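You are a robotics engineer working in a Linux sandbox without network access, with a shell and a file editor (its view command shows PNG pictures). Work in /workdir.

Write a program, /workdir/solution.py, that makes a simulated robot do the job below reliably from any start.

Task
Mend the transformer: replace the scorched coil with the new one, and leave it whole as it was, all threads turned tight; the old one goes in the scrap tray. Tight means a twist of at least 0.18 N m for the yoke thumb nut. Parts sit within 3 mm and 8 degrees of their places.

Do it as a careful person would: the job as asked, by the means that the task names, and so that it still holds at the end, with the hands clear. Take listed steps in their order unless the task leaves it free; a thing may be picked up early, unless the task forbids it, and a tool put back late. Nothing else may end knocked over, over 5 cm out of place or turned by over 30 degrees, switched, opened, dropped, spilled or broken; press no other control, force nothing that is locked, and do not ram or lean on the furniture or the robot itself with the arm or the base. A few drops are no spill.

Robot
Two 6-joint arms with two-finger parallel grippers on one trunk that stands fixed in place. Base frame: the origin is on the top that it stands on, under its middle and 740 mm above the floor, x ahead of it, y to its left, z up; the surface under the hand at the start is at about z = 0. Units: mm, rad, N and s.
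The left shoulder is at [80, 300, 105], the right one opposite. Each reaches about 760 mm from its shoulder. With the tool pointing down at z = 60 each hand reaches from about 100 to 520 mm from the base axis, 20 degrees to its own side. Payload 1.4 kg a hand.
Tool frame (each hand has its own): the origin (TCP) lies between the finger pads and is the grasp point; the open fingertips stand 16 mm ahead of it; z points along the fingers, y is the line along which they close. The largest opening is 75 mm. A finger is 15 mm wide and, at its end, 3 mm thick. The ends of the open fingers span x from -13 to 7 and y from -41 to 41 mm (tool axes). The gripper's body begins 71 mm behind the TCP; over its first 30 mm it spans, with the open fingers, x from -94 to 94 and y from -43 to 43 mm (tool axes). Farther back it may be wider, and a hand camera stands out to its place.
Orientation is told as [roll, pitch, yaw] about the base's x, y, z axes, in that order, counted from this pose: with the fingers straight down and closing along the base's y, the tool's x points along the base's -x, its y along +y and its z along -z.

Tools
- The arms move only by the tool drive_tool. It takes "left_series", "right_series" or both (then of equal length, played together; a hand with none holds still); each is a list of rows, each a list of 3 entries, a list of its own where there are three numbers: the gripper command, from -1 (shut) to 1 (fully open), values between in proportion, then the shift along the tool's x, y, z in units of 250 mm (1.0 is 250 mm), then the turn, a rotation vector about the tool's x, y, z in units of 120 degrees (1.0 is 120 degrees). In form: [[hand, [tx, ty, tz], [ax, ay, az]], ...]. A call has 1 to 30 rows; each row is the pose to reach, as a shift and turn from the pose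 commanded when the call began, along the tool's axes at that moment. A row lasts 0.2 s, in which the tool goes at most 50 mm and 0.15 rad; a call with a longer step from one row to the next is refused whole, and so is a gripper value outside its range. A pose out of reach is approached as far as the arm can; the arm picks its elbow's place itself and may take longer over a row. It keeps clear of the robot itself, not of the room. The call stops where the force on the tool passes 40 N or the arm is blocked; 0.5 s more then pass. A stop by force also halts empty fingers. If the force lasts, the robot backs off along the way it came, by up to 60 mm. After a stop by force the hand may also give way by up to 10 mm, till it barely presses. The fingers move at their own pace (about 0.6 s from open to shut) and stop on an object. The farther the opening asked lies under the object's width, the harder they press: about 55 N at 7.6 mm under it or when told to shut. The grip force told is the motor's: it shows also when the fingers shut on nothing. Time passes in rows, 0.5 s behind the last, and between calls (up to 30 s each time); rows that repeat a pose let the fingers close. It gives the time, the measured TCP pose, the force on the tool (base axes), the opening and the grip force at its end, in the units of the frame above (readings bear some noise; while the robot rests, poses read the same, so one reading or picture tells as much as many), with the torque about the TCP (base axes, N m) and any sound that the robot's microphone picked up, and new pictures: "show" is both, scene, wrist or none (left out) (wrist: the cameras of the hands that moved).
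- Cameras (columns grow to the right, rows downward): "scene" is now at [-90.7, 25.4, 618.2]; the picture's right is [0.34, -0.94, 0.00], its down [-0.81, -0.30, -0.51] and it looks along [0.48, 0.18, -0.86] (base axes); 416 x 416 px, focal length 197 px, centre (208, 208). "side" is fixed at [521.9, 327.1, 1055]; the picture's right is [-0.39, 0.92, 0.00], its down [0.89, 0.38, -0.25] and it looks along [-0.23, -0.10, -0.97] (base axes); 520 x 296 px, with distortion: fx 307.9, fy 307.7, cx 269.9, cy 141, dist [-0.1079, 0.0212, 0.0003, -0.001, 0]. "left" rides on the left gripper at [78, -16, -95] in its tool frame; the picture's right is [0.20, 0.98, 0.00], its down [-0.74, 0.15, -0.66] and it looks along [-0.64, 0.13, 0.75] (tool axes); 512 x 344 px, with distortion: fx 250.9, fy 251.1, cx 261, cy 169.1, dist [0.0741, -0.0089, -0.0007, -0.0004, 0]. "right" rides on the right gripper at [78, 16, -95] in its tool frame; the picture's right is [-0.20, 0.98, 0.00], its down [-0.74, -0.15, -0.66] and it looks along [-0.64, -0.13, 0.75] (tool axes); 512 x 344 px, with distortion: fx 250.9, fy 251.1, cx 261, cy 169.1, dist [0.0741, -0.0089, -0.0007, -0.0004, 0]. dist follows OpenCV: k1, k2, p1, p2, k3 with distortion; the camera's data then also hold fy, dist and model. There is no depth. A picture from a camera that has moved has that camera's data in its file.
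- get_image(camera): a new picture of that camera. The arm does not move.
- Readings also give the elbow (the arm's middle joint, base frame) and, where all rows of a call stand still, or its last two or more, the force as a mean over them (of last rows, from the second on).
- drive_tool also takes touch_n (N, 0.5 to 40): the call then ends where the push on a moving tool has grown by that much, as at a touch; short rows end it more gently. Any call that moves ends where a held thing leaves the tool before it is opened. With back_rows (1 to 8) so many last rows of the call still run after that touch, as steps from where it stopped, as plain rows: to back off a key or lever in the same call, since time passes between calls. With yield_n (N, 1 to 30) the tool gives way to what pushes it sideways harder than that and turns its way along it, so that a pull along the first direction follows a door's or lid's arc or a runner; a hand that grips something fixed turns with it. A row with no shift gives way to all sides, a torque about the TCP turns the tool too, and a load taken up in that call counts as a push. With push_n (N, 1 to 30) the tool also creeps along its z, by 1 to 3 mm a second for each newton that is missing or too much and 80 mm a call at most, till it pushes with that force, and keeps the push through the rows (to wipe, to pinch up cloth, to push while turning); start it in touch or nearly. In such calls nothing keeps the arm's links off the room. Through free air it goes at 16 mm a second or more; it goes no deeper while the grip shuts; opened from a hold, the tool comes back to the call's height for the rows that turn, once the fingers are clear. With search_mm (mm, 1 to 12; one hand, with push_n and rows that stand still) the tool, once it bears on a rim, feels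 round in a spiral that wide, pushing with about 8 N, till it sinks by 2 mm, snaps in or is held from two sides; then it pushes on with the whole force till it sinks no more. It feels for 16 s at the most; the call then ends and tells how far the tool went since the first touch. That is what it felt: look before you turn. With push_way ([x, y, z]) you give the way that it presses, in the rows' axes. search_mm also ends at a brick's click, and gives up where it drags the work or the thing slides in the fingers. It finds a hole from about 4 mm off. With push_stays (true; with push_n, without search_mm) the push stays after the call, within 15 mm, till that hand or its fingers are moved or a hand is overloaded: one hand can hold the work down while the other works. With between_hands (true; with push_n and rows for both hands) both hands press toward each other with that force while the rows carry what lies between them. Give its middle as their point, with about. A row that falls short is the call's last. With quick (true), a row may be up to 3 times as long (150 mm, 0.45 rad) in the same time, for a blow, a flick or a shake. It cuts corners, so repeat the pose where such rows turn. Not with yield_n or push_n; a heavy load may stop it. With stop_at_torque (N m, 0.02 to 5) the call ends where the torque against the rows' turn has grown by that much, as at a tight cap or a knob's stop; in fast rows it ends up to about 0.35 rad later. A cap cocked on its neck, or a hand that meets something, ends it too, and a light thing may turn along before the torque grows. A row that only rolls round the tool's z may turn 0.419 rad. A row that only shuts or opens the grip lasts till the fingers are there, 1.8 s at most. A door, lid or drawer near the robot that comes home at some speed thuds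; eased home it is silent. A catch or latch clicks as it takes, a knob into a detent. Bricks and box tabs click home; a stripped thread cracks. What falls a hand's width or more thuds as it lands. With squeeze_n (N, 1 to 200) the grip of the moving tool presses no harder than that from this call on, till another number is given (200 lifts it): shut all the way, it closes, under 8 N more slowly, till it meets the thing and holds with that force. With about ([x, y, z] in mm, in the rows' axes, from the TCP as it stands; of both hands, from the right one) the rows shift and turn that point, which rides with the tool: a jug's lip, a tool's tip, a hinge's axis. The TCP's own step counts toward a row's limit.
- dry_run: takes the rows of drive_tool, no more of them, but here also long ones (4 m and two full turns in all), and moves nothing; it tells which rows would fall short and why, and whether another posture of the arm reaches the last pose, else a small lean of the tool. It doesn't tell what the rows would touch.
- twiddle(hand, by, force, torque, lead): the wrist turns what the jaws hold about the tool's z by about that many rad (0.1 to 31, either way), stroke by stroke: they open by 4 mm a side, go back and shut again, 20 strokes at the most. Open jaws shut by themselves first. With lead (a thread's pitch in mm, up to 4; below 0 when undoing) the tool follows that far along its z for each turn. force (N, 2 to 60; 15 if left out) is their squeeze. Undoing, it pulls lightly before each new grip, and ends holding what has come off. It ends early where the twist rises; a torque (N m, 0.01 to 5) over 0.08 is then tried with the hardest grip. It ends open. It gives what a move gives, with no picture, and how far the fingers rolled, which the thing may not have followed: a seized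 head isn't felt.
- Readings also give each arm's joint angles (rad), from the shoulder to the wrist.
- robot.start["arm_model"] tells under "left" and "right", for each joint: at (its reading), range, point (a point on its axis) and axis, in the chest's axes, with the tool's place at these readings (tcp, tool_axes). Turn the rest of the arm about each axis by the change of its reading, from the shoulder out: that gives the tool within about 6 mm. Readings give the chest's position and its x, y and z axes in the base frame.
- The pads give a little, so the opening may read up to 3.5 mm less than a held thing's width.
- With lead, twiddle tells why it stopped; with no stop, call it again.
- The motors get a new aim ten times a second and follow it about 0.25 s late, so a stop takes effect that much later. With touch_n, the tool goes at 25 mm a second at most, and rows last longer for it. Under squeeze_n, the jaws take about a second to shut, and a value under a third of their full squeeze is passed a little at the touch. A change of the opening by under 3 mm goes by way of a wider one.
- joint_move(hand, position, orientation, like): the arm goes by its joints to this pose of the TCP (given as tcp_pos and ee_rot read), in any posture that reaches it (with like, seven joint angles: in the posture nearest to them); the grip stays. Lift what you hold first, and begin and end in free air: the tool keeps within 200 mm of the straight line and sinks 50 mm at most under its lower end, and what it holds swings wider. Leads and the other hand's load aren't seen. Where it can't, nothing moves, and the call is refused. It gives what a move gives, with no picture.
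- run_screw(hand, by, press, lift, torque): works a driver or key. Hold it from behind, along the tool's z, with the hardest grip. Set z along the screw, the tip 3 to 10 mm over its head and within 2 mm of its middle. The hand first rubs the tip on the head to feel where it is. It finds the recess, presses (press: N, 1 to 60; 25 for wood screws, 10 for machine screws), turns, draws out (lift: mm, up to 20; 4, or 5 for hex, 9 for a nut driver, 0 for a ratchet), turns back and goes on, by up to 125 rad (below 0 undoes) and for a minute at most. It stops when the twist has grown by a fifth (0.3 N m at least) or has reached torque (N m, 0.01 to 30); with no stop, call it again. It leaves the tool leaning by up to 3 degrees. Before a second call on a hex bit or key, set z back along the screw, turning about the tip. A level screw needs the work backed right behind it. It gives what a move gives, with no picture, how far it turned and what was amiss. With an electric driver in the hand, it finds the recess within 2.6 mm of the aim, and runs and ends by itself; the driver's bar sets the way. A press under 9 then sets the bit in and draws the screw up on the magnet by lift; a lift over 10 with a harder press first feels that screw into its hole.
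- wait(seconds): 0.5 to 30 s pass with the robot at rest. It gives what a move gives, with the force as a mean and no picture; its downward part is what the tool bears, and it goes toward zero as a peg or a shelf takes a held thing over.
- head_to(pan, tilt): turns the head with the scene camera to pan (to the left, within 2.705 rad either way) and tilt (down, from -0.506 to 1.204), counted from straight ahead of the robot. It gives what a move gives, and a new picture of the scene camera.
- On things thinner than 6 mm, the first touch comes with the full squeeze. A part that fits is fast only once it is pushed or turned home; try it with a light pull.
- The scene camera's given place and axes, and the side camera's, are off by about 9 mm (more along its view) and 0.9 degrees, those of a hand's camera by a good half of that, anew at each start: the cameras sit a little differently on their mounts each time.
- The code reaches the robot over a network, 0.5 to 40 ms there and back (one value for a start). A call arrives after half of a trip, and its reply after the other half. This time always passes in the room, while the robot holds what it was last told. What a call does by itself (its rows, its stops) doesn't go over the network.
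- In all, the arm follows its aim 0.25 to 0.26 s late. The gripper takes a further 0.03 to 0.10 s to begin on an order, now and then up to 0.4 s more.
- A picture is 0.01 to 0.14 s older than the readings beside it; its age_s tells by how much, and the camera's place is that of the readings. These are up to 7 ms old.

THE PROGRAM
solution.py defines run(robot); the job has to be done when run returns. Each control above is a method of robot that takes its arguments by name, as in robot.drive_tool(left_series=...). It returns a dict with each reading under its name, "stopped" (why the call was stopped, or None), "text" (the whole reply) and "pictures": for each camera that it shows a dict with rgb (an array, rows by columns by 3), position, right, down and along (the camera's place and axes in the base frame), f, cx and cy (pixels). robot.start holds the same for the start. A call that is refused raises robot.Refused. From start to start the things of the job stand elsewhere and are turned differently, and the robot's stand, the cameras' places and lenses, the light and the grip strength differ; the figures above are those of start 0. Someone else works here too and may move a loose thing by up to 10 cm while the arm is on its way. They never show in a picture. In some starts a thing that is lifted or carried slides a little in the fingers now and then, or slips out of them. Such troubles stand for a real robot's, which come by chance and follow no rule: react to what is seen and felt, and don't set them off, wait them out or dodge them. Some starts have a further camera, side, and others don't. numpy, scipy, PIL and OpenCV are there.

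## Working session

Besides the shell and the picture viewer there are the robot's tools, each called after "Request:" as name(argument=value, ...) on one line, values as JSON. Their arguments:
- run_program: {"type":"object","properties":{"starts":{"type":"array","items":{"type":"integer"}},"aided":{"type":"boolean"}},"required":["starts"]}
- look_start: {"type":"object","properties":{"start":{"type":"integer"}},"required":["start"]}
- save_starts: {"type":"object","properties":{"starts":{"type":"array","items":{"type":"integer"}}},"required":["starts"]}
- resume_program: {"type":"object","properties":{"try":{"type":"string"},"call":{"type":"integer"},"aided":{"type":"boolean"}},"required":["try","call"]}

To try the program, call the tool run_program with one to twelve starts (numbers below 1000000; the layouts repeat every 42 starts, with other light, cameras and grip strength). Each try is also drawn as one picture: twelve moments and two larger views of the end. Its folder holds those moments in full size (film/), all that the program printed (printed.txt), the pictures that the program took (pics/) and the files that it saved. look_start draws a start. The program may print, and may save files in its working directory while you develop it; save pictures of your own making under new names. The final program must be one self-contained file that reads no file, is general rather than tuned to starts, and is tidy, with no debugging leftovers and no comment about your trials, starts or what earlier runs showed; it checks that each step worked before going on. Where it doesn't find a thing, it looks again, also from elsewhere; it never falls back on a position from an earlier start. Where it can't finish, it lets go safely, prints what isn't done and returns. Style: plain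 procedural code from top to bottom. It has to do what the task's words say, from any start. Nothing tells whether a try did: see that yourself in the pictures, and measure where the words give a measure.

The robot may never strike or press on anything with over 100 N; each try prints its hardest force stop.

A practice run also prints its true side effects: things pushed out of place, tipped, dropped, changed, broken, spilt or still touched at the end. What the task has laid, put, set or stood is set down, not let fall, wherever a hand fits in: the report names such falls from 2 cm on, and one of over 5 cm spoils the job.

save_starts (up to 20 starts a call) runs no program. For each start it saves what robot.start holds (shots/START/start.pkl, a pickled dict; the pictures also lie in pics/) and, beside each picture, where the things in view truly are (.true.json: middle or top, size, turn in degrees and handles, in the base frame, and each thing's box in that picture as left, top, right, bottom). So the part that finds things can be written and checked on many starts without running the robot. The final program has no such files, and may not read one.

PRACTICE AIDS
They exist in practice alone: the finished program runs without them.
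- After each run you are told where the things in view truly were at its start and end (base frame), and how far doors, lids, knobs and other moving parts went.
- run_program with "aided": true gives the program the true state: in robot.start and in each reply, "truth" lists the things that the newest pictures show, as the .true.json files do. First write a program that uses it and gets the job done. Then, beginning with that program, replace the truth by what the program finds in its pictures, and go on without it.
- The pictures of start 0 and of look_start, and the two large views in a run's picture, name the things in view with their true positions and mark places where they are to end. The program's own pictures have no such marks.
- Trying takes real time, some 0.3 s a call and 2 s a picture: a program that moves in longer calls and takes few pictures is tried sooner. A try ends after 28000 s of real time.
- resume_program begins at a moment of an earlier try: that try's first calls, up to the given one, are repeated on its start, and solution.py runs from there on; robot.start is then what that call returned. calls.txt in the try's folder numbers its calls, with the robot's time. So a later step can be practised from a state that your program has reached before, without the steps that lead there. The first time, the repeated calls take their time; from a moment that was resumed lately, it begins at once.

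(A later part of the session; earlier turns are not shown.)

View /workdir/dev/m.png

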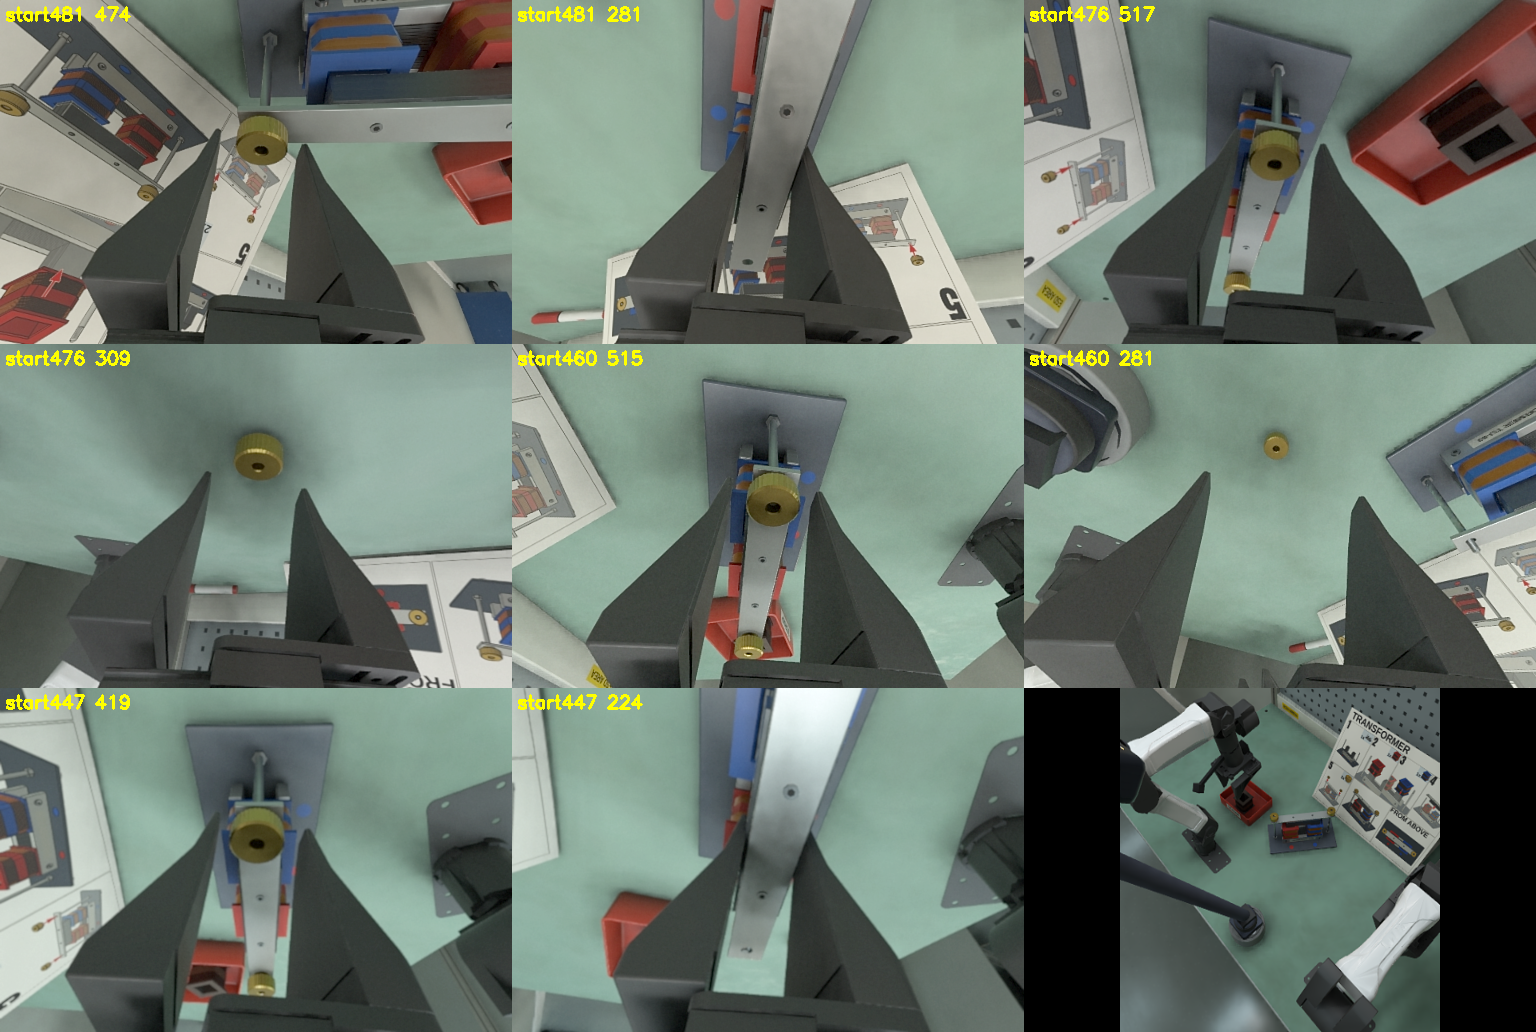

